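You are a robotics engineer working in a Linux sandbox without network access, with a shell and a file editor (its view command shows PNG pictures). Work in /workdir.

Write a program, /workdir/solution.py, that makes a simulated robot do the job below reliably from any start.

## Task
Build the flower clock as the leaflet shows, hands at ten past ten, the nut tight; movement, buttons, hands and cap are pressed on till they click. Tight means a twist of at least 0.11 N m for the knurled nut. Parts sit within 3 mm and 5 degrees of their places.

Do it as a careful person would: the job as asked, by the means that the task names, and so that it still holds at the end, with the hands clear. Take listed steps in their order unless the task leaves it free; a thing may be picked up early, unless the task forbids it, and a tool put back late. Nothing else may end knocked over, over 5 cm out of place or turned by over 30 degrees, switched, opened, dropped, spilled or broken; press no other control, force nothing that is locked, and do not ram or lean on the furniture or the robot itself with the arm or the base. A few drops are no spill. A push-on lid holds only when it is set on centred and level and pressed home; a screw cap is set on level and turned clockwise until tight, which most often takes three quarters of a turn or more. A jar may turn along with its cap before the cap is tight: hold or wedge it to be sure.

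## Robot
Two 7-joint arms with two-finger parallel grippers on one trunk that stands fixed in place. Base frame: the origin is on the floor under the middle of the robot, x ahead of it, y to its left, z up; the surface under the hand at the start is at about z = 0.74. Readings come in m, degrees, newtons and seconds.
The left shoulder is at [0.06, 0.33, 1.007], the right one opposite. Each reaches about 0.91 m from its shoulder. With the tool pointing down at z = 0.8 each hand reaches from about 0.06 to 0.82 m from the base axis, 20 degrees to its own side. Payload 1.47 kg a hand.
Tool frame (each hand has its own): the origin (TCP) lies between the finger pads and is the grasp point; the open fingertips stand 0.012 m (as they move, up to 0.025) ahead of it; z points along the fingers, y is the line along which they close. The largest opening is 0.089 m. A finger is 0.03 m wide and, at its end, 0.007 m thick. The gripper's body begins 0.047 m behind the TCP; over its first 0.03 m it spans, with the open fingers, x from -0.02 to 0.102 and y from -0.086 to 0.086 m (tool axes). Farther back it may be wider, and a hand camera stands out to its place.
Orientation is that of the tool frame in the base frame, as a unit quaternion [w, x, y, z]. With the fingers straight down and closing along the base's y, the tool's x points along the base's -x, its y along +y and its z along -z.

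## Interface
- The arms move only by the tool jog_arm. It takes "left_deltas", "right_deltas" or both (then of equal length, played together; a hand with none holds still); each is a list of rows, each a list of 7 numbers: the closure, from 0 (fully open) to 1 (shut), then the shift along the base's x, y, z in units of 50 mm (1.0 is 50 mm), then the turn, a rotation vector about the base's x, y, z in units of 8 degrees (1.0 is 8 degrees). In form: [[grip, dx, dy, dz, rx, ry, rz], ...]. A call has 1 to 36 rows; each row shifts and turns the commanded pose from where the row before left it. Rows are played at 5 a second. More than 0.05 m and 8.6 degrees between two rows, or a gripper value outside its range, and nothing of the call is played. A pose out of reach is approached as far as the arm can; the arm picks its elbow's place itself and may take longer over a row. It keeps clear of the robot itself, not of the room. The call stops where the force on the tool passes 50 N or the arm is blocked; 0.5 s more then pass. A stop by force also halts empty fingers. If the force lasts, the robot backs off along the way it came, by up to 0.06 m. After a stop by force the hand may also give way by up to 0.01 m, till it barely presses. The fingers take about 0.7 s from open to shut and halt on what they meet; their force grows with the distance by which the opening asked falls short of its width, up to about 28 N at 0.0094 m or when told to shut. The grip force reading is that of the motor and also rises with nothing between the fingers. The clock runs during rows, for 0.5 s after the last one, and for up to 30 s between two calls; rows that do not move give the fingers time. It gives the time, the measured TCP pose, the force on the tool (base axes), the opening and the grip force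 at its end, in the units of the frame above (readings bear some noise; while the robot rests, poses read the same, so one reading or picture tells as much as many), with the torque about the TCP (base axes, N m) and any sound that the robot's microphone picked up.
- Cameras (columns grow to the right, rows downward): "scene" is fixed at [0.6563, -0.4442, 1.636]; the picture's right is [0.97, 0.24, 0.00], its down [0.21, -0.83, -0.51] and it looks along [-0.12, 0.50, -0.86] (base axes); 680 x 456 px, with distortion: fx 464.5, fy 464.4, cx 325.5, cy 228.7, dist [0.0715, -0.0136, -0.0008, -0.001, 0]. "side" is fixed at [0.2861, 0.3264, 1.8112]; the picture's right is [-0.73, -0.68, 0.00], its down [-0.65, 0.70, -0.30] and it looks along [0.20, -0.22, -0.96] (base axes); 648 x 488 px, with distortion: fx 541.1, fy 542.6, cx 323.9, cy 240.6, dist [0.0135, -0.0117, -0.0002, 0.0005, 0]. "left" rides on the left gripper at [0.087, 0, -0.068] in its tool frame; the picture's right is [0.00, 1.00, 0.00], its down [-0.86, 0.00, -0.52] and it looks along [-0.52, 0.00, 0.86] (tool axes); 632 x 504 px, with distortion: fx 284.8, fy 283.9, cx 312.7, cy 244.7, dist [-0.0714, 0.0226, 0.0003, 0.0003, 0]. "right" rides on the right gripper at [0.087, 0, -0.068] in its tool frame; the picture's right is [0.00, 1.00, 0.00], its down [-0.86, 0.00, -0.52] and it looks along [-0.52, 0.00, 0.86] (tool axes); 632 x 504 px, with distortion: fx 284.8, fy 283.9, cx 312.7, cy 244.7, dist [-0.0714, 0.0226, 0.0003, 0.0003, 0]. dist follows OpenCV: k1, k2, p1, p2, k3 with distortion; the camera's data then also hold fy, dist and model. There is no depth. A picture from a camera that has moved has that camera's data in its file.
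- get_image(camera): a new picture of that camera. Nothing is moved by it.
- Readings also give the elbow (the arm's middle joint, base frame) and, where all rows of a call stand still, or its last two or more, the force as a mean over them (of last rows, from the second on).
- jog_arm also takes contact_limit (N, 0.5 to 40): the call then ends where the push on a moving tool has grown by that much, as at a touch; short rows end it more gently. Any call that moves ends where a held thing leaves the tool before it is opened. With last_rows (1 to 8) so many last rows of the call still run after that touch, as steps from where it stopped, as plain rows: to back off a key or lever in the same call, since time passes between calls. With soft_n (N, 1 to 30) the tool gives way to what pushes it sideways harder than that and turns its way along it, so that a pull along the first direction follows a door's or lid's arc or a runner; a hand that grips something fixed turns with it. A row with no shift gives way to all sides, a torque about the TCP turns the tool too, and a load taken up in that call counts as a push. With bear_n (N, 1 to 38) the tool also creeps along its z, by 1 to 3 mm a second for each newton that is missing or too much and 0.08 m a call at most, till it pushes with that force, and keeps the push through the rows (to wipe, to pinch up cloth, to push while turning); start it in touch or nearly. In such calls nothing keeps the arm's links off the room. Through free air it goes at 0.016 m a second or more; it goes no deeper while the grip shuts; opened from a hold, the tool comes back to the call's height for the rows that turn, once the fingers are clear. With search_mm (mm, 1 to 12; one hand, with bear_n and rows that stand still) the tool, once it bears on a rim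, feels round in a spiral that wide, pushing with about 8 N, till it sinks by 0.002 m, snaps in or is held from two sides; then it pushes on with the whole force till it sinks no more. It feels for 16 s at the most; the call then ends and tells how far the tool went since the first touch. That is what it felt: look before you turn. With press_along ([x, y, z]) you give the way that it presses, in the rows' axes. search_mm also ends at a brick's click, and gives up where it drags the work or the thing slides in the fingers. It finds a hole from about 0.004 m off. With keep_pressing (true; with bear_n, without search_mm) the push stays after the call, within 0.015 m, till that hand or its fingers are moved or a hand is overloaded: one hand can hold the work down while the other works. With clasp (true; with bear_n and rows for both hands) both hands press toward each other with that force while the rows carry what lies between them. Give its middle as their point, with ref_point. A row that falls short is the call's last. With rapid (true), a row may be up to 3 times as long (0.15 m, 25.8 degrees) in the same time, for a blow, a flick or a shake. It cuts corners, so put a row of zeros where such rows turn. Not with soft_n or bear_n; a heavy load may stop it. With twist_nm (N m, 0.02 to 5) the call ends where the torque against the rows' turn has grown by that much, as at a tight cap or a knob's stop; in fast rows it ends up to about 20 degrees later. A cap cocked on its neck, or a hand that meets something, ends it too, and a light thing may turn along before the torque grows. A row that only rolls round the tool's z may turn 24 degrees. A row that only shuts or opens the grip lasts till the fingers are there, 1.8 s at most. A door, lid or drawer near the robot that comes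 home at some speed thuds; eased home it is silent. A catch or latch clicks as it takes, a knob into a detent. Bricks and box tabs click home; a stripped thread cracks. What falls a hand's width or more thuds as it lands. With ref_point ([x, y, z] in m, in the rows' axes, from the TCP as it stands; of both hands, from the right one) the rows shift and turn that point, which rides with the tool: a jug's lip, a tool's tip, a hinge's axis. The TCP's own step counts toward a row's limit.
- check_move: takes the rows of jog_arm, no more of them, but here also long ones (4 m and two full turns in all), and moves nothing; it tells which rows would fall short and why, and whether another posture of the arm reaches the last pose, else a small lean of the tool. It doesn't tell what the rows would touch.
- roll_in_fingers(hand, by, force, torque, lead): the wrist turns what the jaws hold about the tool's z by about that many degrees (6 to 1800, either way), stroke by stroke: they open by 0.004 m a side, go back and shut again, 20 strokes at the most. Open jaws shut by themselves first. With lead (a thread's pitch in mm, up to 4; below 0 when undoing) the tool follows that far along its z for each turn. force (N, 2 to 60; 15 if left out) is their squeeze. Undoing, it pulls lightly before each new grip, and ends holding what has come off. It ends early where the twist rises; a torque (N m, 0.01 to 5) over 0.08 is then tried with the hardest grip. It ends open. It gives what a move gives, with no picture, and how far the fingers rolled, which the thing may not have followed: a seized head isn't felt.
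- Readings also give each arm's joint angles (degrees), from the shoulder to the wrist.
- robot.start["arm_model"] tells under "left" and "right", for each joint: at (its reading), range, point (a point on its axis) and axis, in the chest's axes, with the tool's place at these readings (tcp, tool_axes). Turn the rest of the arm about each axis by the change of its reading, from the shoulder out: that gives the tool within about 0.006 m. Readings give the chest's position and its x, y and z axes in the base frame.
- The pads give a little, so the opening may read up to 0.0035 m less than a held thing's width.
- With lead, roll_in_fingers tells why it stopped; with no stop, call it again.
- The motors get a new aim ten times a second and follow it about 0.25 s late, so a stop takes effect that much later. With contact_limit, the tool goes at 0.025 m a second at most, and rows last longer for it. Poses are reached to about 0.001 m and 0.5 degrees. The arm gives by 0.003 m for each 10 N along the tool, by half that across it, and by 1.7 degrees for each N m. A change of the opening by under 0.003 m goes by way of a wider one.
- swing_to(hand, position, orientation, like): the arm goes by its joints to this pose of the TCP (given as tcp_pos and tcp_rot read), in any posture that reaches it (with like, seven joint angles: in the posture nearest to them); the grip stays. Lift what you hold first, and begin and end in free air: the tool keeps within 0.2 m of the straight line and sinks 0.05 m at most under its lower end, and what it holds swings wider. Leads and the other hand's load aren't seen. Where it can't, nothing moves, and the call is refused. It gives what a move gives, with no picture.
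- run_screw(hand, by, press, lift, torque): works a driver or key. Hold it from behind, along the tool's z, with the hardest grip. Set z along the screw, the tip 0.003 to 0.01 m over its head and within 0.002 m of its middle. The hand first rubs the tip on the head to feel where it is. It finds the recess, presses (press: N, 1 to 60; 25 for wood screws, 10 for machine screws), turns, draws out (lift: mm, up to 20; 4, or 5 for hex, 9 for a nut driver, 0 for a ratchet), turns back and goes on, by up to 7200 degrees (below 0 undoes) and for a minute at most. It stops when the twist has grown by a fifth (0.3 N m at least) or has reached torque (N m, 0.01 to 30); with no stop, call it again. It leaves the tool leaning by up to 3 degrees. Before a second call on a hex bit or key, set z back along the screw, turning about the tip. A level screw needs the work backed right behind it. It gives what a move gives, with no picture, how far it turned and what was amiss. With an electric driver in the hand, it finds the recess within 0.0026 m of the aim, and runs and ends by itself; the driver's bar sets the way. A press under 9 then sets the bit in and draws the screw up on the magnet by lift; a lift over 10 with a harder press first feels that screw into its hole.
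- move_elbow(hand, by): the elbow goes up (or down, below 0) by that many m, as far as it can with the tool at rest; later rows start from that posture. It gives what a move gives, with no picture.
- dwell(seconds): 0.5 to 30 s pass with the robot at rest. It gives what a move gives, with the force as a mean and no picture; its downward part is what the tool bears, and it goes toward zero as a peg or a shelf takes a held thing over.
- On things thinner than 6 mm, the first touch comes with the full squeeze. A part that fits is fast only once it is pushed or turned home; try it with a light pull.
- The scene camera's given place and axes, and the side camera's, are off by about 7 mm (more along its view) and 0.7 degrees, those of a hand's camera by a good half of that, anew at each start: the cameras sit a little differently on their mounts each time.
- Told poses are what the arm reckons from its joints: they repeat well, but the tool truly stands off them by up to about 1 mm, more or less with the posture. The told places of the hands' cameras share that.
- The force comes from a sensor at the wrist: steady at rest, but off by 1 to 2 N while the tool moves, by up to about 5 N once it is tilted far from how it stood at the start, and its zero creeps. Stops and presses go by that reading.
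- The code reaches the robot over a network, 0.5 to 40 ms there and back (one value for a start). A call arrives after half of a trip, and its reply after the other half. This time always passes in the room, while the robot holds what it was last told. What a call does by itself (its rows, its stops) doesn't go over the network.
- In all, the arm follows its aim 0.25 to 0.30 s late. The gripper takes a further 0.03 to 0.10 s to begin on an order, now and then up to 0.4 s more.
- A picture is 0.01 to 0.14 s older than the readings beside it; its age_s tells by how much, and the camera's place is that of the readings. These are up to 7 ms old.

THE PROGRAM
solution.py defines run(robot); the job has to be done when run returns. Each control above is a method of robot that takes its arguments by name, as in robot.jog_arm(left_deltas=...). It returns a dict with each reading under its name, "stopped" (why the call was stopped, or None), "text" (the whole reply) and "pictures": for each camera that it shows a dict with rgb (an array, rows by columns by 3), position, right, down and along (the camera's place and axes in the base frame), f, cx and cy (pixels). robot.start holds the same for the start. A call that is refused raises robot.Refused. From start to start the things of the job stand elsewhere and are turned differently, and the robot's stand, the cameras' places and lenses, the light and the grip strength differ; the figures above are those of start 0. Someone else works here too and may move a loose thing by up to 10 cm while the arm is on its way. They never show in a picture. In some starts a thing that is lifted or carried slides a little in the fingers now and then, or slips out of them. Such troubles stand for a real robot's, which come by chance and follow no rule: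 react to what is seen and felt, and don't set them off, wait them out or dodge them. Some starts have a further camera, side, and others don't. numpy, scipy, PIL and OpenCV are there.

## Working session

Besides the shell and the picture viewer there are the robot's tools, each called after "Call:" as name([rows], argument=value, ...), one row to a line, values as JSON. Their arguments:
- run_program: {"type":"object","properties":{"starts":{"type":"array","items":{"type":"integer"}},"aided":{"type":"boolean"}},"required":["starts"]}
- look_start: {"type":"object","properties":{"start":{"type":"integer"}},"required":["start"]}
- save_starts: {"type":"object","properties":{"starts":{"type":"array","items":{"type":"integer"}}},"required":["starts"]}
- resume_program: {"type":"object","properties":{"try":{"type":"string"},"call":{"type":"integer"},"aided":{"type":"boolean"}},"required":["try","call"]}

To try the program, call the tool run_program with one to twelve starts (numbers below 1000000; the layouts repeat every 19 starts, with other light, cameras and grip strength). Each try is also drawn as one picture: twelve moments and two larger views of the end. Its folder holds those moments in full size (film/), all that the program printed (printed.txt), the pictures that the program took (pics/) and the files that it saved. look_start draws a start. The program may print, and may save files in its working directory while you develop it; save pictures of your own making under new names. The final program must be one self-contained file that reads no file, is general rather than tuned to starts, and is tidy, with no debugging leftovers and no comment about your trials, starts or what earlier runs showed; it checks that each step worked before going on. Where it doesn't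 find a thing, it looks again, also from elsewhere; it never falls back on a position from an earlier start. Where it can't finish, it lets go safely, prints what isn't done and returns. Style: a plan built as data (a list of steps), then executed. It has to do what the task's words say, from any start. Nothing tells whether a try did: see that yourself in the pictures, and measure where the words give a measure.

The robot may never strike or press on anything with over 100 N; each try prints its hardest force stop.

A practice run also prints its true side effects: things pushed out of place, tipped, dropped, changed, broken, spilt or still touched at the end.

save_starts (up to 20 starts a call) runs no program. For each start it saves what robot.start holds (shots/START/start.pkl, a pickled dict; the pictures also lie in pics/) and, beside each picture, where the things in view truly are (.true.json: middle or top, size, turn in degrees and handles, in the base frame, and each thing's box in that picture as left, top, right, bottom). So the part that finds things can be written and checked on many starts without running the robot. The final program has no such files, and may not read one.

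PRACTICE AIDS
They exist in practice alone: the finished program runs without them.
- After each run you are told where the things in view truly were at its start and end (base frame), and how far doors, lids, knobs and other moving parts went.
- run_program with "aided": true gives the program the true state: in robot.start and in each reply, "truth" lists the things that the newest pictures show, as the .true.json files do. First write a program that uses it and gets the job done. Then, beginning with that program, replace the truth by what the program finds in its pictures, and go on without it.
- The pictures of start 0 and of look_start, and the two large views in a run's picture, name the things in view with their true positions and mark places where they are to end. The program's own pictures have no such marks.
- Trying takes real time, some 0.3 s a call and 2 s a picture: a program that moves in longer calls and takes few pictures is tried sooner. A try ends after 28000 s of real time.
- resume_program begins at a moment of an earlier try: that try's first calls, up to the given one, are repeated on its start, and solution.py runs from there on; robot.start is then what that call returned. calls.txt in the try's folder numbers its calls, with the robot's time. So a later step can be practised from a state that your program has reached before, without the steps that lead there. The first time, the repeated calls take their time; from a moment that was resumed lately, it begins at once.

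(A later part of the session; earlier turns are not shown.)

```bash
cd /workdir && cat src/a_head.py src/c_parts.py
```

```text
"""Builds the flower clock: movement, washers, dial, nut, twelve buttons, two hands and the cap.

Every part is found with the hand cameras by fitting its known shape to the edges in the pictures.
The job is a list of steps (make_plan); each step is carried out, checked and, if need be, repeated.
Lengths are in metres, angles in degrees, forces in newtons.
"""
import copy
import itertools
import re
from dataclasses import dataclass, replace
from functools import cached_property

import cv2
import numpy as np
from scipy.spatial.transform import Rotation

MM = 0.001
UP = np.array([0.0, 0.0, 1.0])


# ---------------------------------------------------------------- geometry

def unit(v):
    v = np.asarray(v, float)
    return v / max(np.linalg.norm(v), 1e-12)


def wrap(angle):
    return (angle + 180.0) % 360.0 - 180.0


def heading(angle):
    return np.array([np.cos(np.radians(angle)), np.sin(np.radians(angle)), 0.0])


def azimuth(v):
    return float(np.degrees(np.arctan2(v[1], v[0])))


def flat(v):
    return float(np.hypot(v[0], v[1]))


def turn(rotation_vector):
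    return cv2.Rodrigues(np.radians(np.asarray(rotation_vector, float)))[0]


def turn_of(matrix):
    return Rotation.from_matrix(matrix).as_rotvec(degrees=True)


class Pose:
    """A rigid frame: origin p, axes in the columns of R."""

    def __init__(self, p=(0, 0, 0), R=None):
        self.p = np.array(p, float)
        self.R = np.eye(3) if R is None else np.array(R, float)

    @classmethod
    def level(cls, p, yaw=0.0):
        return cls(p, turn(UP * yaw))

    def __call__(self, points):
        return np.asarray(points, float) @ self.R.T + self.p

    def __mul__(self, other):
        return Pose(self(other.p), self.R @ other.R)

    def inverse(self):
        return Pose(-self.R.T @ self.p, self.R.T)

    def shifted(self, by):
        return Pose(self.p + by, self.R)

    def nudged(self, step):
        """Shifted by step[:3] and turned about its origin by step[3:], both in the outer axes."""
        return Pose(self.p + step[:3], turn(step[3:]) @ self.R)

    def levelled(self):
        """Set upright by the shortest turn."""
        return Pose(self.p, turn(unit(np.cross(self.R[:, 2], UP)) * self.tilt) @ self.R)

    @property
    def yaw(self):
        return azimuth(self.R[:, 0])

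    @property
    def tilt(self):
        return float(np.degrees(np.arccos(np.clip(self.R[2, 2], -1, 1))))


def circle(radius, z=0.0, centre=(0, 0), count=72):
    a = np.linspace(0, 2 * np.pi, count, endpoint=False)
    return np.c_[centre[0] + radius * np.cos(a), centre[1] + radius * np.sin(a), np.full(count, z)]


def lathe(profile, centre=(0, 0), count=72):
    """Points of a round body; profile lists (radius, height) in mm."""
    return np.vstack([circle(r * MM, z * MM, centre, count) for r, z in profile])


def box(xs, ys, zs):
    """Corners of a box whose bounds are given in mm."""
    return np.array([(x, y, z) for x in xs for y in ys for z in zs]) * MM


# ---------------------------------------------------------------- the board and the parts

# The work board; its origin is the middle of the mat, x points to the rail.
BOARD_THICKNESS = 9 * MM
MAT = box((-160, 160), (-420, 420), (0,))
RAIL = box((151, 159), (-420, 420), (0, 22))
DIAL_STAND = Pose((0, 0.3, 30.5 * MM))
WASHER_STANDS = (Pose((-0.12, 0.145, 8 * MM)), Pose((-0.06, 0.145, 8 * MM)))
FIXTURES = [RAIL, lathe([(52, 0), (52, 17)], DIAL_STAND.p),
            *(stand(box((-16, 16), (-5, 5), (-8, 0))) for stand in WASHER_STANDS),
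            *(box((40, 135), (y - 4, y + 4), (0, 8)) for y in (-275, -310))]
WORK_AREA = np.array([(-0.29, -0.58), (0.40, 0.50)])
# The leaflet is a tent card; its origin is the middle of its front edge.
LEAFLET = np.array([(x, y, z) for x, z in [(0, 0), (165, 270), (330, 0)] for y in (-215, 215)]) * MM


@dataclass(eq=False)
class Grip:
    """A way to hold a part."""
    width: float
    sites: list                 # (point between the pads, the tool's yaw), in the part's frame
    bite: float                 # how far the fingertips should reach past that point ...
    least_bite: float           # ... and how far they must
    clearance: float            # between the fingertips and what lies under them
    floor: float = None         # a height on the part that they must also clear
    leans: tuple = (0,)
    offsets: tuple = (0,)       # of that point along the tool's x, in mm
    gentle: bool = False
    by_faces: bool = False      # of a round part that lies on its side
    play: float = 6 * MM        # between each open finger and the part


@dataclass(eq=False)
class Kind:
    """What a part looks like and how it is held. Its origin is the middle of its underside;
    the dial's lies in its face."""
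    name: str
    shape: list                 # convex solids and printed patches whose outlines show, from front to back
    body: list                  # convex solids that fill it
    paint: list                 # (points on its top, the colours they have)
    mark: str                   # the colour by which it is first spotted ...
    mark_size: float            # ... the length of that spot ...
    mark_at: tuple              # ... and its place on the part
    radius: float
    height: float
    grip: Grip = None           # for fitting it
    carry: Grip = None          # for bringing it to a better place
    edgewise: tuple = ()        # for when it lies on an edge
    round: bool = False
    rear: list = None           # its shape as it shows from behind, if that differs
    tilts: tuple = ()           # at which it may come to rest after a fall
    swivel: int = 0             # how far it may turn unawares, when it is held by a round hub
    stands: tuple = ()          # the places on the board where alone it may be put down

    @property
    def small(self):
        return self.radius < 20 * MM

    @cached_property
    def main(self):
        """Points on its largest solid."""
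        solid = max(self.body, key=lambda solid: np.ptp(solid, axis=0).max())
        return solid[::1 + len(solid) // 24]

    @property
    def tumbles(self):
        return 90 in self.tilts

    @cached_property
    def attitudes(self):
        """The turns in which it may lie after a fall."""
        return [turn(UP * direction) @ turn((0, tilt, 0)) @ turn(UP * yaw) for tilt in self.tilts
                for direction in range(0, 360, 360 if tilt == 0 else 24 if self.round else 60 if tilt < 90 else 12)
                for yaw in range(0, 1 if self.round else 360, 90 if tilt >= 90 else 10)]

    def shape_in(self, views, pose):
        from_behind = any(pose.inverse()(view.camera.p)[2] < self.height / 2 for view in views)
        return self.rear if self.rear and from_behind else self.shape

    def swivelled(self, pose):
        return [pose * Pose.level((0, 0, 0), yaw) for yaw in range(-self.swivel, self.swivel + 1, 3)]


def on_dial(hour, radius, z=0.0):
    """A point at an hour mark, in the dial's frame (x toward twelve, z up from the face)."""
    return heading(-30.0 * hour) * radius + UP * z


def ring(radius, z, x=0.0):
    return circle(radius * MM, z * MM, (x * MM, 0), 16)


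def all_round(z):
    return [(UP * z, yaw) for yaw in range(0, 360, 15)]


def lengthwise(z):
    return [(UP * z, 180), (UP * z, 0)]


LEANS, OFFSETS = (0, 12, 24, 36, 48, -12, -22), (0, 5, -5, 9, -9)
BRASSY = "brass yellow glare"


def round_part(name, profile, hole, paint, mark, tips):
    """A turned part, gripped with the fingertips tips mm above its underside."""
    radius, height = max(r for r, _ in profile) * MM, profile[-1][1] * MM
    body, thick = [lathe(profile, count=36)], height > 5 * MM
    grip = Grip(2 * radius, all_round(height / 2), height / 2 - tips * MM, -1 * MM, 2.5 * MM, 0.0, LEANS[:3], OFFSETS)
    if not thick:
        grip = replace(grip, least_bite=2.2 * MM, clearance=1.5 * MM, floor=None, leans=(0,), gentle=True)
    carry = replace(grip, clearance=0.8 * MM, floor=None, leans=LEANS)
    return Kind(name, ([lathe([(hole, height / MM)], count=24)] if hole else []) + body, body,
                [(ring(r, height / MM), colours) for r, colours in paint], mark, 2 * radius, (0, 0, 0.8 * height),
                radius, height, grip, carry, [replace(carry, width=height, by_faces=True)], round=True,
                tilts=(0, 25, 47, 69, 90, 115) if thick else (12, 25), stands=() if thick else WASHER_STANDS)


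def button(colour, flower_radius, flower):
    kind = round_part(colour + " button", [(11.9, 0), (11.9, 9.2), (11.6, 9.9), (10.9, 10.2)], 0,
                      [(10.4, colour + " glare"), (flower_radius, flower)], colour, 3)
    kind.shape.insert(0, lathe([(11.6, 9.9)], count=36))
    return kind


def clock_hand(name, colour, hole, blade):
    length, hub = blade[-1][0], lathe([(7.05, 0), (7.05, 4.8)], count=32)
    outline = np.array([(x, side * y, 2.5) for x, y in blade for side in (1, -1)]) * MM
    paint = [(box(np.linspace(0.3, 0.7, 6) * length, (-2, 2), (2.5,)), colour), (ring(4.8, 4.8), colour + " dark")]
    grip = Grip(14.1 * MM, lengthwise(2.4 * MM), 4 * MM, 0.0, 0.8 * MM, 0.0, offsets=OFFSETS[:3])
    return Kind(name, [lathe([(hole, 4.8)], count=16), hub[32:], outline, hub], [hub, outline], paint, colour,
                length * MM, (0.38 * length * MM, 0, 3 * MM), 7.05 * MM, 4.8 * MM, grip, replace(grip, leans=LEANS),
                tilts=(8, 20), swivel=15)


PEG_CIRCLE = 72 * MM
PEGS = [lathe([(3, 0), (3, 2.8), (2.1, 3.7)], on_dial(hour, PEG_CIRCLE), 16) for hour in range(12)]
DIAL_PRINT = [np.array([(56, 0, 0), (38, 8, 0), (38, -8, 0)]) * MM] + [
    Pose.level((0, 0, 0), 30 * hour)(box((47, 55), (-0.8, 0.8), (0,))) for hour in range(1, 12)]
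DIAL_DISC = lathe([(95, 0), (95, -6.6)], count=144)
BY_TWO_PEGS = Grip(78 * MM, [(on_dial(hour, 62.35 * MM, 2 * MM), -30 * hour) for hour in range(12)],
                   4 * MM, 0.0, 0.0, 0.0, offsets=(8,), play=3.5 * MM)
DIAL = Kind("dial", PEGS + DIAL_PRINT + [lathe([(4.15, 0)], count=24), DIAL_DISC],
            PEGS + [DIAL_DISC, lathe([(10, -13.5), (10, -6.6)], count=12)],
            [(ring(89, 0), "cream white glare"), (ring(2.5, 0, 44), "red")], "red", 18 * MM, (44 * MM, 0, 0),
            95 * MM, 0.0, BY_TWO_PEGS, replace(BY_TWO_PEGS), tilts=(0, 7), stands=(DIAL_STAND,))

FRAME = box((-33.85, 33.85), (-33.85, 33.85), (13.4,))
CASE_RIM = [lathe([(70.1, 25)], count=16), lathe([(78, 0), (78, 25)], count=144)]
HANGER = [lathe([(6, 1.8)], (0.1102, 0), 24), lathe([(10.95, 1.8)], (0.1102, 0), 36), box((78, 99), (-6.7, 6.7), (1.8,))]
CASE = Kind("case", [box((28.65, 33.85), (-9, 9), (13.4,)), box((-28.65, 28.65), (-28.65, 28.65), (13.4,)), FRAME,
                     box((66, 76.5), (-12.9, 12.9), (25,))] + CASE_RIM + HANGER,
            [lathe([(78, 8)], count=24), FRAME] + HANGER + [
                Pose.level((0, 0, 0), yaw)(box((69, 78), (-15, 15), (0, 25))) for yaw in np.arange(0, 360, 22.5)],
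            [(ring(74, 25), "wood"), (ring(8.5, 1.8, 110.2), BRASSY)], "wood", 156 * MM, (0, 0, 15 * MM), 78 * MM, 25 * MM)

SHAFT = [lathe([(r, low), (r, high)], count=16)
         for r, low, high in [(1, 45.5, 49.8), (1.6, 40, 45.5), (2.3, 30, 40), (4, 14.1, 29.3)]]
HOUSING = [box((28, 40), (-8, 8), (0, 12)), box((-28, 28), (-28, 28), (0, 14.1))]
MOVEMENT = Kind("movement", SHAFT + [HOUSING[1][1::2]] + HOUSING, SHAFT + HOUSING,
                [(ring(20, 9), "grey umber slate"), (ring(2.5, 9, 36.5), "red")], "red", 18 * MM, (34 * MM, 0, 9 * MM),
                28 * MM, 14.1 * MM, Grip(56 * MM, lengthwise(11.5 * MM), 3.5 * MM, 2 * MM, 2 * MM, offsets=OFFSETS[:3]),
                Grip(8 * MM, all_round(23 * MM), 5 * MM, 0.0, 2 * MM, 16.2 * MM, LEANS, OFFSETS), 
                [Grip(width * MM, [((x * MM, 0, 7 * MM), yaw)], 12 * MM, 5 * MM, 2 * MM, None, LEANS)
                 for width, x, yaw in [(56, 0, 0), (68, 6, 90)]],
                rear=HOUSING[::-1] + SHAFT[::-1], tilts=(10, 25, 90, 128))

RUBBER_WASHER = round_part("rubber washer", [(13, 0), (13, 1.8)], 4.33, [(8, "dark umber")], "dark umber", -5)
BRASS_WASHER = round_part("brass washer", [(11, 0), (11, 1.6)], 4.33, [(7.5, BRASSY)], "brass yellow", -3)
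NUT = round_part("nut", [(12.37, 0), (12.37, 8)], 4.05, [(6.5, BRASSY)], "brass yellow", 2.5)
NUT.grip = replace(NUT.grip, leans=(0,), offsets=(0,))
CAP = round_part("cap", [(6.3, 0), (6.3, 8), (5.85, 9.15), (4.8, 9.6)], 0, [(3, BRASSY)], "brass yellow", 3)
BUTTONS = [button("purple", 1.6, "cream yellow brass wood"), button("yellow", 5, "pansy"),
           button("pink", 2.5, "slate"), button("blue", 4.5, "rose")]
HOUR_HAND = clock_hand("hour hand", "brown chestnut", 2.49, [(7, 2.95), (16, 6.95), (25.9, 5.6), (40.1, 0)])
MINUTE_HAND = clock_hand("minute hand", "green", 1.86, [(7, 2.6), (22.9, 5.46), (36.7, 4.36), (56.2, 0)])
```

```bash
cd /workdir && cat src/f_arm.py src/g_planner.py src/d_gripper.py
```

```text
# ---------------------------------------------------------------- the arms

ROW_SHIFT, ROW_TURN = 50 * MM, 8.0
WRIST_BEHIND_TCP, WRIST_OFFSET = 0.247, 0.076
GIVE = 0.55 * MM            # how far the tool yields upward for each newton
OUTWARD_DRIFT = 0.22        # pressed down, it would slide away from the shoulder by this share of the way
LONGEST_REACH = 0.642       # of the upper arm and the forearm together
SWINGING_HEIGHT = 0.91      # of the TCP


class Trouble(Exception):
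    """Something went wrong that another attempt may mend."""


@dataclass
class Load:
    """A part in the fingers; its pose is in the tool's frame."""
    kind: Kind
    grip: Grip
    pose: Pose

    def __post_init__(self):
        self.as_taken = self.pose


def tool_yaw(tool):
    return azimuth(tool.R[:, 1]) - 90


class Arm:
    """One arm with its gripper and camera. Its pose is kept in the frame in which its camera is told."""

    def __init__(self, robot, hand):
        self.robot, self.hand = robot, hand
        self.side = 1 if hand == "left" else -1
        self.shoulder = np.array([0.06, 0.33 * self.side, 1.007])
        self.home = np.array([0.34, 0.47 * self.side, 1.0])
        self.bias, self.correction = np.zeros(3), None
        self.opening, self.load, self.sounds = OPEN, None, []
        self.free_push = self.free_twist = 0.0
        self.read(robot.start)

    def read(self, reply):
        w, x, y, z = reply[self.hand + "_tcp_rot"]
        self.pose = Pose(self.bias + reply[self.hand + "_tcp_pos"], Rotation.from_quat([x, y, z, w]).as_matrix())
        self.width = max(reply[self.hand + "_gripper_width"], 0.0)
        self.squeeze = reply[self.hand + "_grasp_force"]
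        self.push = reply[self.hand + "_wrist_force"][2]
        self.twist = reply[self.hand + "_ft_torque"][2]
        self.roll = reply[self.hand + "_joint angles"][6]
        self.elbow = reply[self.hand + "_elbow"] - self.shoulder
        self.stopped = reply.get("stopped")
        self.sounds += re.findall("snap|pop", str(reply.get("heard")))

    def look(self):
        view = HandView(self.robot.get_image(camera=self.hand)["pictures"][self.hand], self.width, self.correction)
        self.bias += 0.4 * (view.tool.p - self.pose.p)
        self.pose = view.tool
        return view

    def holds(self):
        lost = "left the tool" in str(self.stopped)
        return abs(self.width - self.load.grip.width) < 3 * MM and self.squeeze > 0.8 and not lost

    @property
    def clicked(self):
        return self.sounds[-1:] == ["snap"]

    def rows(self, shift=(0, 0, 0), rotation=(0, 0, 0), step=40 * MM, turn_step=8.4):
        count = int(np.ceil(max(np.linalg.norm(shift) / step, np.linalg.norm(rotation) / turn_step, 1)))
        row = np.r_[1 - self.opening / OPEN, np.array(shift) / ROW_SHIFT / count, np.array(rotation) / ROW_TURN / count]
        return [row.tolist()] * count

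    def rows_between(self, start, goal, step=40 * MM):
        return self.rows(goal.p - start.p, turn_of(goal.R @ start.R.T), step)

    def play(self, rows, **limits):
        """Plays rows; tells whether one of the limits ended them."""
        for first in range(0, len(rows), 36):
            self.read(self.robot.jog_arm(**{self.hand + "_deltas": rows[first:first + 36]}, **limits))
            if self.load and not self.holds():
                self.load = None
                raise Trouble("the part slipped out of the fingers")
            if self.stopped and not limits:
                raise Trouble(self.stopped)
            if self.stopped:
                return True
        return False

    def rest(self, count=3):
        self.play(self.rows() * count)

    def move(self, goal, step=20 * MM):
        self.play(self.rows_between(self.pose, goal, step) + self.rows())

    def shift(self, by, step=20 * MM):
        self.play(self.rows(by, step=step) + self.rows())

    def feel(self, by, limit=2.0, step=2 * MM, aside=None):
        """Moves, after a small step aside, till the tool meets something; tells whether it did."""
        rows = [] if aside is None else self.rows(aside, step=step)
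        return self.play(rows + self.rows(by, step=step) + self.rows(), contact_limit=limit)

    def weave(self, radius, limit, petals=4, sink=0.0):
        """Goes to and fro in a rosette, sinking at each petal; ends where the tool is held back."""
        rosette = [heading(90 * k) * radius * np.sin(np.pi * k) - UP * sink * np.ceil(k)
                   for k in np.arange(8 * petals + 1) / 8]
        self.play([self.rows(step)[0] for step in np.diff(rosette, axis=0)], contact_limit=limit)

    def wiggle(self, radius, force):
        """Rubs across what is below, so that the load finds its hole."""
        self.shift(self.downward * GIVE * force)
        self.weave(radius, force + 2)

    def caught(self):
        """Tells by a light pull whether the load is fast to something."""
        self.ease()
        self.play(self.rows(UP * 3 * MM) + self.rows() * 3)
        caught = self.push < self.free_push - 1.3
        self.shift(-UP * 3 * MM)
        return caught

    def open_to(self, opening):
        self.opening, self.load = min(opening, OPEN), None
        self.play(self.rows())

    def close_on(self, load):
        self.opening = load.grip.width - 2.5 * MM if load.grip.gentle else 0.0
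        self.free_twist = self.twist
        self.play(self.rows())
        self.load = load
        if not self.holds():
            self.load = None
            raise Trouble("the fingers did not close on the part")

    def grip_higher(self, by):
        """Takes a new grip on a load that stands on something."""
        load = self.load
        self.open_to(load.grip.width + 6 * MM)
        self.shift(UP * by)
        self.close_on(replace(load, pose=load.pose.shifted(UP * by)))

    @property
    def downward(self):
        """The way to move for a push straight down."""
        return -UP - OUTWARD_DRIFT * heading(azimuth(self.pose.p - self.shoulder))

    def ease(self):
        """Backs off till the tool hardly presses."""
        for _ in range(3):
            if self.push - self.free_push < 1.2:
                break
            self.shift(-self.downward * 0.9 * GIVE * (self.push - self.free_push))

    def wrist(self, tool):
        return tool.p - WRIST_BEHIND_TCP * tool.R[:, 2] - self.shoulder

    def stretch(self, tool):
        """The distance from the shoulder to the end of the forearm, which lies beside the tool's axis."""
        x, y, z = self.wrist(tool) @ tool.R
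        return np.hypot(np.hypot(x, y) - WRIST_OFFSET, z)

    def roll_at(self, tool):
        """The last joint's angle at a pose, with the elbow straight up."""
        return wrap(180 + self.side * (tool_yaw(tool) - azimuth(self.wrist(tool))))

    def upright_at(self, point, roll):
        """The tool pointing straight down at a point, with the last joint at roll."""
        return Pose(point, pointing_down(azimuth(point - self.shoulder) + self.side * (roll - 180)))

    def spin_to(self, goal):
        """The turn about the vertical that leads to a goal within the last joint's range."""
        roll = self.roll + wrap(self.roll_at(self.pose) - self.roll)
        return self.side * (self.roll_at(goal) - roll) + wrap(azimuth(self.wrist(goal)) - azimuth(self.wrist(self.pose)))

    def strain(self, tool):
        """A cost for being near either end of the arm's reach or of the last joint's range, or across the body."""
        reach, radius = self.stretch(tool), flat(self.wrist(tool))
        roll, across = abs(self.roll_at(tool)), -self.side * tool.p[1]
        if reach > LONGEST_REACH or radius < 0.2 or roll > 152 or across > 0.27:
            return np.inf
        return (max(reach - 0.6, 0) / 0.008 + max(0.25 - radius, 0) / 0.008 + max(roll - 115, 0) / 5
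                + max(across - 0.12, 0) / 0.02)

    @property
    def askew(self):
        """Whether the elbow has drifted far to one side."""
        return abs(self.elbow @ heading(azimuth(self.wrist(self.pose)) + 90)) > 0.06

    def within_reach(self, tool):
        """A pose, drawn toward the shoulder if it is too far from it."""
        excess = self.stretch(tool) - LONGEST_REACH - 3 * MM
        return tool.shifted(-heading(azimuth(self.wrist(tool))) * 1.05 * max(excess, 0))

    def travel(self, way_out, way_in):
        """Goes through two lists of poses, between which the tool turns; tells whether it arrived."""
        spin = self.spin_to(way_in[-1])
        start, end = way_out[-1], way_in[0]
        rest = turn_of(turn(-UP * spin) @ end.R @ start.R.T)
        between = [Pose(start.p + share * (end.p - start.p), turn(UP * spin * share) @ turn(rest * share) @ start.R)
                   for share in np.linspace(0, 1, int(abs(spin) / 100) + 2)[1:-1]]
        path, rows = [self.pose, *way_out, *between, *way_in], []
        for a, b in zip(path, path[1:]):
            if np.linalg.norm(b.p - a.p) > 0.1 * MM or not np.allclose(a.R, b.R):
                lifting = b is way_out[0]
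                rows += self.rows_between(a, b, 20 * MM if lifting else 40 * MM) + self.rows() * lifting
        self.play(rows + self.rows())
        self.free_push, miss = self.push, way_in[-1].inverse() * self.pose
        return np.linalg.norm(miss.p) < 6 * MM and np.linalg.norm(turn_of(miss.R)) < 4

    def swing(self, goal):
        """Goes by its joints to a pose, arriving with the elbow straight up; tells whether there was a way."""
        x, y, z, w = Rotation.from_matrix(goal.R).as_quat().tolist()
        like = [-self.side * azimuth(self.wrist(goal)), 10, 0, 100, 0, 70, float(self.roll_at(goal))]
        try:
            self.read(self.robot.swing_to(hand=self.hand, position=goal.p.tolist(), orientation=[w, x, y, z], like=like))
        except self.robot.Refused:
            return False
        return True


# ---------------------------------------------------------------- choosing grasps and placings

TRAVEL_HEIGHT = 68 * MM     # of the fingertips and their load over the mat
GRIPPER_BODY = np.vstack([box((-22, 22), (-86, -60, -30, 0, 30, 60, 86), (-47,)), box((60, 102), (-24, 0, 24), (-47,)),
                          box((-38, 38, 80, 117), (-40, 0, 40), (-77,))]
                         + [circle(55 * MM, -z * MM, count=12) for z in (110, 170, 250)])


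def finger_points(width, play):
    """Points on the fingers while they open and close on a width: first the tips, then higher up."""
    inner, outer = width / 2 / MM, (width / 2 + play) / MM
    spans = (inner + 1, inner + 6, outer + 6)
    points = np.vstack([box((-12, -6, 0, 6, 12), spans, (0,)), box((-17, 17), spans, (-4, -13, -22, -31, -41)),
                        box((-9, 0, 9), (outer + 12.8,), (-13,)), box((-17, 0, 17), (outer + 19,), (-38,))])
    return np.vstack([points, points * (1, -1, 1)]) + (0, 0, tip_reach(width))


@dataclass
class Grasp:
    arm: Arm
    load: Load
    tool: Pose
    play: float
    on_ground: bool             # its height is set by what lies under the fingertips


class Planner:
    """Weighs poses of the tool against the scene, in which one thing may be left out."""

    def __init__(self, scene, without=None, tight=False):
        self.scene, self.tight = scene, tight
        self.heights = stamp(scene.fixed, scene.solids(without, doubtful=not tight))
        self.near, self.wide, self.far = (cv2.dilate(self.heights, disc(size)) for size in (1 if tight else 3, 7, 9))

    def sinking(self, tool, fingers, clearance=0.0):
        """How far the tool must rise to be clear, and a cost for how narrowly it is clear then."""
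        fingers, body = tool(fingers), tool(GRIPPER_BODY)
        under = cells(fingers)
        rise = max((self.near[under] - fingers[:, 2]).max() + clearance, (self.far[cells(body)] - body[:, 2]).max() + 3 * MM, 0)
        return rise, np.clip((self.wide[under] - fingers[:, 2] - rise) / MM, 0, 6).max()

    def grasps(self, arm, thing, grip):
        """The ways in which an arm can take a grip on a thing, with their costs."""
        play = min(grip.play, 3 * MM) if self.tight else grip.play
        fingers, pose, sites = finger_points(grip.width, play), thing.pose, grip.sites
        axes, floor = pose.R, grip.floor
        if thing.kind.round and not thing.upright or grip in thing.kind.edgewise:
            axes, floor = np.eye(3), None
            if pose.tilt < 165:
                sites = [(sites[0][0], azimuth(pose.R[:, 2]) + flip + 90 * grip.by_faces) for flip in (0, 180)]
        leans, offsets = (np.linspace(min(values), max(values), 3 * len(values) - 2) if self.tight else values
                          for values in (grip.leans, grip.offsets))
        for (site, yaw), lean, offset in itertools.product(sites, leans, offsets):
            R = axes @ pointing_down(yaw, lean)
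            tool = Pose(pose(site) - R @ (offset * MM, 0, tip_reach(grip.width) - grip.bite), R)
            strain = arm.strain(tool)
            if strain == np.inf:
                continue
            rise, narrow = self.sinking(tool, fingers, grip.clearance)
            if floor is not None:
                rise = max(rise, floor + grip.clearance - (pose.inverse() * tool)(fingers)[:, 2].min())
            bite = grip.bite - rise * np.cos(np.radians(lean))
            along = offset * MM - rise * np.sin(np.radians(lean))
            if bite >= grip.least_bite and abs(along) < 11 * MM:
                tool = tool.shifted(UP * rise)
                cost = (strain + narrow + 6 * (grip.bite - bite) / (grip.bite - grip.least_bite) + abs(along) / (3 * MM)
                        + max(lean / 6, -lean / 4) + abs(arm.spin_to(tool)) / 50 + 12 * (grip.gentle and yaw % 90 != 0))
                yield cost, Grasp(arm, Load(thing.kind, grip, tool.inverse() * pose), tool, play, rise > 0)

    def fittings(self, arm, load, seat):
        """The poses on the clock that the arm can give its load at a seat, with their costs."""
        fingers = finger_points(load.grip.width, 3.5 * MM)
        short_of_seat = 3 * MM if load.kind.tumbles else 1 * MM + max(-load.pose.inverse()(fingers)[:, 2].min(), 2 * MM)
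        for yaw in range(0, 360 if load.kind.round else 1, 15):
            target = seat * Pose.level((0, 0, 0), yaw)
            tool = self.scene.clock.pose * target * load.pose.inverse()
            rise, narrow = self.sinking(tool.shifted(UP * short_of_seat), fingers)
            if rise < 0.5 * MM:
                yield arm.strain(tool) + narrow, tool, target

    @cached_property
    def free_spot(self):
        """A bare place on the mat that both arms reach."""
        bare = (abs(self.heights - self.scene.mat_height) < 0.5 * MM).astype(np.uint8)
        room = cv2.distanceTransform(bare, cv2.DIST_L2, 5) * CELL
        reach = np.hypot(GRID[..., 0] - 0.06, abs(GRID[..., 1]) + 0.33)
        merit = np.minimum(room, 65 * MM) - 0.3 * np.maximum(reach - 0.65, 0) - 0.01 * reach
        return GRID[np.unravel_index(merit.argmax(), merit.shape)] + UP * self.scene.mat_height

    def set_downs(self, arm, load):
        """Poses of the tool that leave its load on a stand of its own or else at the free spot, upright
        or on its side, with their costs."""
        kind, fingers = load.kind, finger_points(load.grip.width, 4 * MM)
        for stand, yaw in itertools.product(kind.stands, range(0, 360, 15)):
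            place = self.scene.board * stand * Pose.level((0, 0, 0), yaw)
            tool = place * Pose(load.pose.p, load.as_taken.R).inverse()
            drop, narrow = self.sinking(tool, fingers)
            if self.heights[cells(place.p)] < place.p[2] + 0.5 * MM:
                yield arm.strain(tool) + 3 * drop / MM + narrow, tool.shifted(UP * drop)
        for lean, yaw in itertools.product(() if kind.stands else LEANS + (60,), range(0, 360, 20)):
            R = pointing_down(yaw, lean)
            part = Thing(kind, Pose((0, 0, 0), R) * load.pose)
            if part.pose.tilt > (108 if kind.tumbles else 20):
                continue
            tipping = part.pose.tilt / 5 if part.pose.tilt < 42 else 20 + abs(part.pose.tilt - 85) / 3
            lowest = min(solid[:, 2].min() for solid in part.body)
            tool = Pose(self.free_spot - (*part.middle[:2], lowest), R)
            drop, narrow = self.sinking(tool, fingers)
            if drop < 8 * MM:
                yield arm.strain(tool) + tipping + drop / MM + narrow + abs(lean) / 15, tool.shifted(UP * drop)

    def best_grasp(self, arms, thing, seat, surcharge):
        """The cheapest grasp that lets an arm fit the thing at a seat or, failing that, bring it to the free spot."""
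        kind = thing.kind
        ready = thing.upright and (not kind.stands or self.scene.on_stand(thing))
        grips = [kind.grip] * ready + [kind.carry]
        if thing.pose.tilt > 45 and not kind.round:
            grips = [grip for grip in kind.edgewise if abs(thing.pose.R[2] @ heading(grip.sites[0][1] + 90)) < 0.35]
        elif abs(thing.pose.tilt - 90) < 20:
            grips += kind.edgewise
        options = [(cost + surcharge(grasp) + 18 * (grip is not kind.grip) + 30 * grip.by_faces, grasp)
                   for grip in grips for arm in arms for cost, grasp in self.grasps(arm, thing, grip)]
        best, best_cost, endings = None, np.inf, {}
        for cost, grasp in sorted(options, key=lambda option: option[0]):
            if cost >= best_cost:
                break
            arm, load = grasp.arm, grasp.load
            key = (arm, load.grip, *np.round(load.pose.p / MM), *np.round(load.pose.R[:, 2 if kind.round else 0], 1))
            if key not in endings:
                ways = self.fittings(arm, load, seat) if load.grip is kind.grip else self.set_downs(arm, load)
                endings[key] = min((way[0] for way in ways), default=np.inf)
            if cost + endings[key] < best_cost:
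                best, best_cost = grasp, cost + endings[key]
        return best

    def viewpoints(self, arm, thing, grasp):
        """Poses of the open tool from which the camera has a clear sight of a thing, with their costs."""
        fingers, top = finger_points(OPEN, 0), thing.middle + UP * thing.kind.height / 2
        others = [Pose(grasp.tool.p, pointing_down(yaw, lean)) for yaw in range(0, 360, 30) for lean in (0, 24, 48)]
        for option, extra in itertools.product([grasp.tool] + others, (0, 50 * MM, 110 * MM)):
            tool = Pose((*option.p[:2], self.scene.mat_height + TRAVEL_HEIGHT + 26 * MM + extra), option.R)
            sight = top + np.linspace(0, 0.5, 40)[:, None] * (tool(CAMERA_MOUNT.p) - top)
            blocked = np.clip((self.near[cells(sight)] - sight[:, 2]).max() / MM, 0, 10)
            if self.sinking(tool, fingers)[0] == 0:
                turned = np.linalg.norm(turn_of(option.R @ grasp.tool.R.T))
                yield 0.3 * arm.strain(tool) + 2 * blocked + turned / 25 + extra / (25 * MM), tool


# ---------------------------------------------------------------- the gripper

OPEN = 88.8 * MM
CAMERA_MOUNT = Pose((0.0864, 0, -0.068), turn((0, -31.12, 0)) @ turn((0, 0, 90)))


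def tip_reach(width):
    """How far the fingertips stand ahead of the TCP; they swing forward as they close."""
    return 55 * MM * np.cos(np.arcsin((35.465 * MM - (OPEN - width) / 2) / (55 * MM))) - 30.04 * MM


def pointing_down(yaw, lean=0.0):
    """Tool axes with the camera looking toward yaw; a positive lean raises the camera's side."""
    return turn(UP * yaw) @ turn((0, 180 + lean, 0))


def slab(half_width, ys, zs, corner):
    """A plate across y with rounded corners; sizes in mm."""
    arc = [(corner * (np.cos(a) - 1), corner * (np.sin(a) - 1)) for a in np.radians([0, 22.5, 45, 67.5, 90])]
    return np.array([(side * (half_width + x), y, end) for side in (1, -1) for y in ys
                     for x, z in arc for end in (zs[0] - z, zs[1] + z)]) * MM


FINGER = [slab(14.85, (0.05, 1.7), (-40.7, -1.35), 3.5), slab(16.87, (1.7, 6.07), (-41.7, -1.67), 3.7),
          box((-9.1, 9.1), (6.07, 12.8), (-46, -13.4))]


def both_sides(solids, width):
    return [(solid + (0.3 * MM, width / 2, tip_reach(width))) * (1, side, 1) for side in (1, -1) for solid in solids]


def linkage(width):
    """Solids, in the tool's frame, that enclose what the hand's camera sees behind the fingers."""
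    knuckle = box((-16, 17), (4, 19), (-41, -52)) + (0, width / 2, tip_reach(width))
    link = np.vstack([knuckle, box((-16, 17), (9, 66), (-58, -62))])
    return [link, link * (1, -1, 1), box((-20, 20), (-70, 70), (-45, -60))]


class HandView(View):
    """A picture from a hand's camera, with the tool's pose and with the fingers masked."""

    def __init__(self, picture, width, correction=None):
        super().__init__(picture, correction or Pose())
        self.picture, self.width = picture, width
        self.tool = self.told * CAMERA_MOUNT.inverse()
        gripper = both_sides(FINGER, width) + linkage(width)
        self.hidden = self.mask([self.tool(solid) for solid in gripper], 2 if correction else 16)

    def unmasked(self):
        """For a held part, which lies in front of the fingers."""
        view = copy.copy(self)
        view.hidden = np.zeros_like(self.hidden)
        return view


def camera_correction(view, level):
    """Where a hand's camera truly sits, relative to its told place, or None if the fingers are unclear.

    The seen pose of a level thing gives the camera's tilt; the open fingers give the rest.
    """
    view.camera = Pose(view.camera.p, turn(np.degrees(np.cross(level.R[:, 2], UP))) @ view.camera.R)
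    fingers, along = both_sides(FINGER, view.width), view.camera.R[:, 2]
    view.hidden = view.mask([view.tool(solid) for solid in linkage(view.width)], 12)
    guesses = [view.tool.shifted(along * depth * MM) for depth in range(-14, 15, 2)]
    seen = roughly(view, fingers, guesses, 24, normal=along)[0]
    for rim in (9, 5, 5):
        inside = cv2.erode(view.mask([seen(solid) for solid in fingers]), np.ones((rim, rim), np.uint8))
        view.hidden = inside | view.mask([seen(solid) for solid in linkage(view.width)], 2)
        fit = Fit([view], fingers, Pose(seen.p, view.tool.R), [3 * MM] * 3 + [0.01, 0.01, 0.5])
        seen = fit.pose
    return view.told.inverse() * view.tool * seen.inverse() * view.camera if fit.support > 0.7 else None
```

```bash
cd /workdir && sed -n 1,330p src/h_builder.py
```

```text
# ---------------------------------------------------------------- doing the steps

SURVEY = [(0.42, 0.38), (0.68, 0.36), (0.40, -0.30), (0.66, -0.28), (0.64, 0.0), (0.40, 0.05)]
SEARCH_ROLLS = (-120, 60, -30)  # each search for a missing part looks from another side
WIGGLES = np.array([1.2, 1.6, 2.2, 3.0]) * MM
TIGHT, WRIST_RANGE = 0.17, 150


def cheapest(options, trouble):
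    """The option whose cost, its first entry, is least."""
    best = min(options, key=lambda option: option[0], default=[np.inf])
    if best[0] == np.inf:
        raise Trouble(trouble)
    return best


class Builder:
    """Carries out steps, one arm at a time, while the other waits at the side."""

    def __init__(self, robot, plan):
        self.left, self.right = Arm(robot, "left"), Arm(robot, "right")
        self.arm = self.left
        self.scene = Scene()
        self.loose = [step.kind for step in plan]
        self.base, self.fitted, self.clock_home = CASE, [], None
        self.bad_grasps = []
        self.searches = 0       # that have failed in the present step
        self.offered = False    # whether the present step's part may have been left on its seat

    # ------------------------------------------------------------ getting about

    def use(self, arm):
        if arm is not self.arm:
            self.park()
            self.arm = arm

    def park(self, roll=0.0):
        """Takes the arm to its waiting place at the side."""
        arm = self.arm
        home = arm.upright_at(arm.home, roll)
        if not self.swing(home):
            arm.travel([arm.pose], [home])
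            arm.swing(home)

    def swing(self, goal):
        """Rises, and swings to high over a goal; tells whether there was a way."""
        arm = self.arm
        start, end = (self.drawn_back(tool.shifted(UP * max(SWINGING_HEIGHT - tool.p[2], 0))) for tool in (arm.pose, goal))
        if arm.pose.p[2] < SWINGING_HEIGHT - 5 * MM or flat(start.p - arm.pose.p) > 5 * MM:
            arm.travel([self.lifted(arm.pose)], [arm.within_reach(start)])
        return arm.swing(arm.within_reach(end))

    def lifted(self, tool):
        """A pose, raised if need be till the fingers and their load clear all that stands on the board."""
        load = self.arm.load
        points = np.vstack([finger_points(30 * MM, 0)] + ([load.pose(solid) for solid in load.kind.body] if load else []))
        mat = self.scene.mat_height if self.scene.board else NOMINAL_MAT_HEIGHT
        return self.arm.within_reach(tool.shifted(UP * max(mat + TRAVEL_HEIGHT - tool(points)[:, 2].min(), 0)))

    def drawn_back(self, tool):
        """A pose, drawn back if need be to where the tool can turn without brushing the leaflet."""
        board = self.scene.board
        return tool.shifted(-board.R[:, 0] * max(board.inverse()(tool.p)[0] - 0.08, 0)) if board else tool

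    def go(self, goal):
        """Brings the tool over a goal, at the travelling height or above; a posture gone askew is set right first."""
        arm, end = self.arm, self.lifted(goal)
        for again in (False, True):
            start = self.lifted(arm.pose)
            near = flat(end.p - start.p) < 60 * MM and np.linalg.norm(turn_of(end.R @ start.R.T)) < 20
            if again or arm.askew and not (near or arm.load):
                self.swing(end)
                start, near = arm.pose, False
            way_out, way_in = ([], []) if near else ([self.drawn_back(start)], [self.drawn_back(end)])
            if arm.travel([start, *way_out], [*way_in, end]):
                return
        raise Trouble("the arm fell short")

    def look_from(self, arm, tool):
        self.use(arm)
        arm.opening = arm.opening if arm.load else OPEN
        self.go(tool)
        return arm.look()

    # ------------------------------------------------------------ finding things

    def survey(self):
        """Looks over the table, finds where the cameras truly sit, and enters all that is seen."""
        scene, seen = self.scene, []
        for self.arm in (self.right, self.left):
            self.park(-145)
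        for roll in (-145, -60, 60):
            for x, y in SURVEY:
                arm = self.left if y > 0.2 else self.right
                seen.append((arm, self.look_from(arm, arm.upright_at((x, y, 1.0), roll))))
            if scene.locate_board([view for _, view in seen]):
                break
        else:
            raise Trouble("the work board was not found")
        for _, view in seen:
            scene.note(scene.detect(view, [DIAL, CASE]))
        mat_height = np.mean([self.calibrate(self.right, self.find(CASE)),
                              self.calibrate(self.left, self.find(DIAL)) - DIAL_STAND.p[2]])
        views = [HandView(view.picture, view.width, arm.correction) for arm, view in seen]
        scene.locate_board(views, mat_height, 0.1 * MM)
        scene.clock = self.find(CASE)
        scene.forget(scene.clock)
        self.clock_home = scene.clock.pose.p
        for view in views:
            scene.note(scene.detect(view, [MOVEMENT]))
        for view in views:
            scene.note(scene.detect(view, self.small_kinds()))

    def calibrate(self, arm, thing):
        """Finds a camera's correction from a close picture of a large level thing; returns the thing's height."""
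        kind = thing.kind
        for roll in (-135, -90, -45):
            view = self.look_from(arm, arm.upright_at(thing.pose.p + UP * (kind.height + 95 * MM), roll))
            pose = roughly(view, kind.shape, [thing.pose.shifted(UP * dz * MM) for dz in (-6, -2, 2, 6)], 25)[0]
            fit = Fit([view], kind.shape, pose, [5 * MM] * 3 + [1, 1, 2], reaches=(8, 6, 4, 3, 2, 1.5))
            if fit.support > 0.7:
                in_camera = view.camera.inverse() * fit.pose
                arm.correction = camera_correction(view, fit.pose)
                if arm.correction:
                    thing.pose, thing.scale = (view.told * arm.correction * in_camera).levelled(), np.inf
                    return thing.pose.p[2]
            else:
                self.scene.forget(thing)
                thing = self.find(kind, self.lookouts(thing.pose.p))
        raise Trouble(f"the {arm.hand} camera could not be calibrated")

    def small_kinds(self):
        return [kind for kind in dict.fromkeys(self.loose) if kind.small]

    def lookouts(self, near):
        """Arms and poses that between them show the whole work area, those nearest to a point first."""
        board = self.scene.board
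        places = [board((x, y, 0.2)) for y in (-0.45, -0.3, -0.15, 0, 0.15, 0.3, 0.42) for x in (-0.16, 0.03, 0.15)]
        for place in sorted(places, key=lambda place: flat(place - near)):
            arm = self.arm if self.arm.load else self.left if place[1] > 0.08 else self.right
            tool = arm.upright_at(place, SEARCH_ROLLS[self.searches % len(SEARCH_ROLLS)])
            if board.inverse()(place)[0] > 0.1:
                tool = Pose(place - 20 * MM * board.R[:, 0], pointing_down(180, 25))
            if arm.strain(tool) < np.inf:
                yield arm, tool

    def failures(self, thing):
        return sum(flat(bad.tool(bad.load.pose.p) - thing.pose.p) < 20 * MM for bad in self.bad_grasps
                   if bad.load.kind is thing.kind)

    def find(self, kind, lookouts=None):
        """The likeliest loose thing of a kind. The lookouts are gone through till a likely one is known;
        if none are given, it is searched for only when none at all is known."""
        scene = self.scene
        if lookouts is None:
            lookouts = iter(()) if scene.known(kind) else self.lookouts(self.arm.pose.p)
        while all(thing.doubtful or self.failures(thing) > 2 for thing in scene.known(kind)):
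            lookout = next(lookouts, None)
            if lookout is None:
                break
            view = self.look_from(*lookout)
            kinds = self.small_kinds() if kind.small else [kind]
            scene.note(scene.detect(view, kinds, fallen=BUTTONS + [kind]))
        if not scene.known(kind):
            self.searches += 1
            raise Trouble(f"no {kind.name} was found")
        return max(scene.known(kind), key=lambda thing: thing.score - 0.15 * self.failures(thing))

    def inspect(self, thing, viewpoints):
        """A thing as it lies now, seen from close by, or None; one that is tipped is seen from two places."""
        view = self.look_from(self.arm, cheapest(viewpoints, f"the {thing.kind.name} cannot be seen")[1])
        thing = self.scene.review(view, self.small_kinds(), thing)
        others = [(cost, tool) for cost, tool in viewpoints
                  if cost < np.inf and flat(tool(CAMERA_MOUNT.p) - view.camera.p) > 40 * MM]
        if thing and 15 < thing.pose.tilt < 165 and others:
            kind, second = thing.kind, self.look_from(self.arm, cheapest(others, "")[1])
            guesses = [thing] + self.scene.detect(second, [kind], thing.middle, 0.0, [kind])
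            guesses = [guess.facing(view) if kind.round else guess for guess in guesses]
            fits = [fit_freely([second, view], kind, guess.pose, [], (6, 4, 3, 2, 1.5)) for guess in guesses]
            thing.pose = max(fits, key=lambda fit: fit.score).pose
        if thing and thing.kind.round and thing.upright:
            thing.pose = thing.pose.levelled()
        return thing

    def load_solids(self, view):
        load = self.arm.load
        return [view.tool(load.pose(solid)) for solid in load.kind.body] if load else []

    def note_small_things(self, view):
        view.hidden |= view.mask(self.load_solids(view), 25)
        kinds = self.small_kinds()
        self.scene.note(self.scene.detect(view, kinds, fallen=kinds) if kinds else [])

    def see_clock(self, view, behind=()):
        """Renews the clock's pose from a picture; tells whether it is about where it was."""
        clock, behind = self.scene.clock, [*behind, *self.load_solids(view)]
        guess = roughly(view, clock.kind.shape, [clock.pose.levelled()], 14, behind)[0]
        fit = Fit([view], clock.kind.shape, guess, [3 * MM, 3 * MM, 1.5 * MM, 0.15, 0.15, 4], behind=behind,
                  reaches=(8, 5, 3, 2, 1.5))
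        if fit.support > 0.55 and fit.count > 60:
            clock.pose = fit.pose
        return clock.pose is fit.pose

    def find_clock(self):
        """Looks for the clock from above, unless the loose dial covers it; returns the last picture."""
        scene, clock = self.scene, self.scene.clock
        for arm, tool in self.lookouts(clock.pose.p):
            view = self.look_from(arm, tool)
            view.hidden |= view.mask(self.load_solids(view), 3)
            for thing in scene.detect(view, [self.base]):
                before, clock.pose = clock.pose, thing.pose
                if self.see_clock(view):
                    return view
                clock.pose = before
            dials = scene.detect(view, [DIAL], fallen=[DIAL]) if DIAL in self.loose else []
            if any(flat(dial.pose.p - clock.pose.p) < DIAL.radius + CASE.radius for dial in dials):
                return view
        raise Trouble("the clock was not found")

    def see_load(self, view):
        """Renews the held part's pose; tells whether it sits as it was taken or has slid down between the fingers."""
        load, bare, axes = self.arm.load, view.unmasked(), view.tool.R
        kind, taken = load.kind, view.tool * load.as_taken
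        tilt_doubt, yaw_doubt = (0.3, 0.01) if kind.round else (1.5, 1.5)
        guess = roughly(bare, kind.shape, kind.swivelled(taken), 3)[0]
        fit = Fit([bare], kind.shape, guess, [2 * MM, 1 * MM, 0.4 * MM, 0.3, tilt_doubt, yaw_doubt], axes)
        guesses = [pose.nudged(np.r_[0, 0, 0, axes[:, 1] * tilt]) for tilt in (0, -8, 8, -16, 16) for pose in kind.swivelled(taken)]
        guess = roughly(bare, kind.shape, guesses, 24, normal=np.cross(axes[:, 1], UP))[0]
        slid = Fit([bare], kind.shape, guess, [0.6 * MM, 1 * MM, 2 * MM, 0.3, 4, yaw_doubt], axes)
        points = np.vstack(kind.body)
        moved = np.linalg.norm(view.project(slid.pose(points)) - view.project(taken(points)), axis=1).mean()
        if moved > 4 and slid.support > max(fit.support + 0.05, 0.5):
            fit = slid
        if fit.support > 0.4:
            load.pose = view.tool.inverse() * fit.pose
        change = load.as_taken.inverse() * load.pose
        self.dbg = (round(moved, 1), round(slid.support, 2), round(fit.support, 2), fit is slid)
        return change.tilt < 12 if load.grip.gentle else np.linalg.norm(change.p) < 3 * MM and change.tilt < 6

    # ------------------------------------------------------------ taking and leaving things

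    def plan_grasp(self, thing, seat):
        def surcharge(grasp):
            like = [bad for bad in self.bad_grasps if bad.arm is grasp.arm and flat(bad.tool.p - grasp.tool.p) < 25 * MM
                    and np.linalg.norm(turn_of(bad.tool.R @ grasp.tool.R.T)) < 25]
            return 3 * (grasp.arm is not self.arm) + 6 * len(like)
        for tight in (False, True):
            planner = Planner(self.scene, thing, tight)
            grasp = planner.best_grasp((self.left, self.right), thing, seat, surcharge)
            if grasp:
                break
        return planner, grasp

    def take(self, step):
        """Ends with the step's part in a hand that can fit it; an awkward one is first brought to a free spot."""
        lookouts = None
        for _ in range(12):
            thing = self.find(step.kind, lookouts)
            lookouts = lookouts or self.lookouts(thing.pose.p)
            planner, grasp = self.plan_grasp(thing, step.seat)
            if grasp is None:
                self.free(thing)
                continue
            self.use(grasp.arm)
            if grasp.load.grip is DIAL.grip:
                self.look_ahead(step, grasp)
            self.bad_grasps.append(grasp)
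            thing = self.inspect(thing, list(planner.viewpoints(self.arm, thing, grasp)))
            if thing is None:
                continue
            self.bad_grasps.pop()
            grasp = self.plan_grasp(thing, step.seat)[1]
            if grasp and grasp.arm is self.arm:
                self.grasp(thing, grasp)
                if grasp.load.grip is step.kind.grip:
                    return
                self.set_down()
        self.searches += 1
        raise Trouble(f"the {step.kind.name} could not be taken")

    def free(self, thing):
        """Takes a closer look at a thing that cannot be gripped; if it lies under the dial's rim, the clock is
        pushed a little away from it. Otherwise it is left out of account."""
        scene, clock = self.scene, self.scene.clock
        away = unit((clock.pose.p - thing.pose.p) * (1, 1, 0))
        need = DIAL.radius + 24 * MM - flat(clock.pose.p - thing.pose.p)
        under_rim = self.base is DIAL and need > 5 * MM and thing.pose.p[2] < clock.pose.p[2] - 10 * MM
        if under_rim and not thing.doubtful and flat(clock.pose.p + away * need - self.clock_home) < 42 * MM:
            self.push((clock.pose.p - away * DIAL.radius) - UP * 12 * MM, away * need)
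            self.find_clock()
        else:
            scene.forget(thing)

    def push(self, point, by):
        """Pushes with the back of a finger, whose tip is at a point."""
        start, yaw = point - unit(by) * 12 * MM + UP * tip_reach(0), azimuth(by)
        tools = [Pose(start, pointing_down(yaw + side, lean)) for side in (90, -90) for lean in (0,)]
        options = [(arm.strain(tool) + arm.strain(tool.shifted(by)) + 3 * (arm is not self.arm), arm, tool)
                   for arm in (self.left, self.right) for tool in tools]
        _, arm, tool = cheapest(options, "the place to push from cannot be reached")
        self.use(arm)
        arm.opening = 0.0
        self.go(tool)
        if arm.feel(tool.p - arm.pose.p, step=4 * MM):
            raise Trouble("the fingers met something")
        arm.feel(by + unit(by) * 5 * MM, 8, step=3 * MM)
        arm.shift(-unit(by) * 4 * MM)

    def look_ahead(self, step, grasp):
        """Renews the clock's pose for a part so large that it will hide the clock."""
        if not self.see_clock(self.look_from(grasp.arm, self.fitting(step, grasp.arm, grasp.load)[0])):
            raise Trouble("the clock is not where it was")

    def grasp(self, thing, grasp):
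        arm, load, grip = self.arm, grasp.load, grasp.load.grip
        self.bad_grasps.append(grasp)
        arm.opening = min(grip.width + 2 * grasp.play, OPEN)
        self.go(grasp.tool)
        arm.move(grasp.tool.shifted(UP * 14 * MM))
        lift = min(grip.clearance, 0.8 * MM) + tip_reach(grip.width) - tip_reach(arm.opening)
        by_touch = grasp.on_ground and grip.clearance < 1.5 * MM
        if arm.feel(grasp.tool.p - arm.pose.p - UP * (lift + 2.5 * MM) * by_touch):
            if arm.pose.p[2] + lift - grasp.tool.p[2] > (5 if thing.kind.height > 5 * MM else 3) * MM:
                raise Trouble(f"the fingers met something over the {thing.kind.name}")
            arm.shift(UP * lift)
        elif by_touch:
            arm.move(grasp.tool)
        missed = grasp.tool.p - arm.pose.p
```

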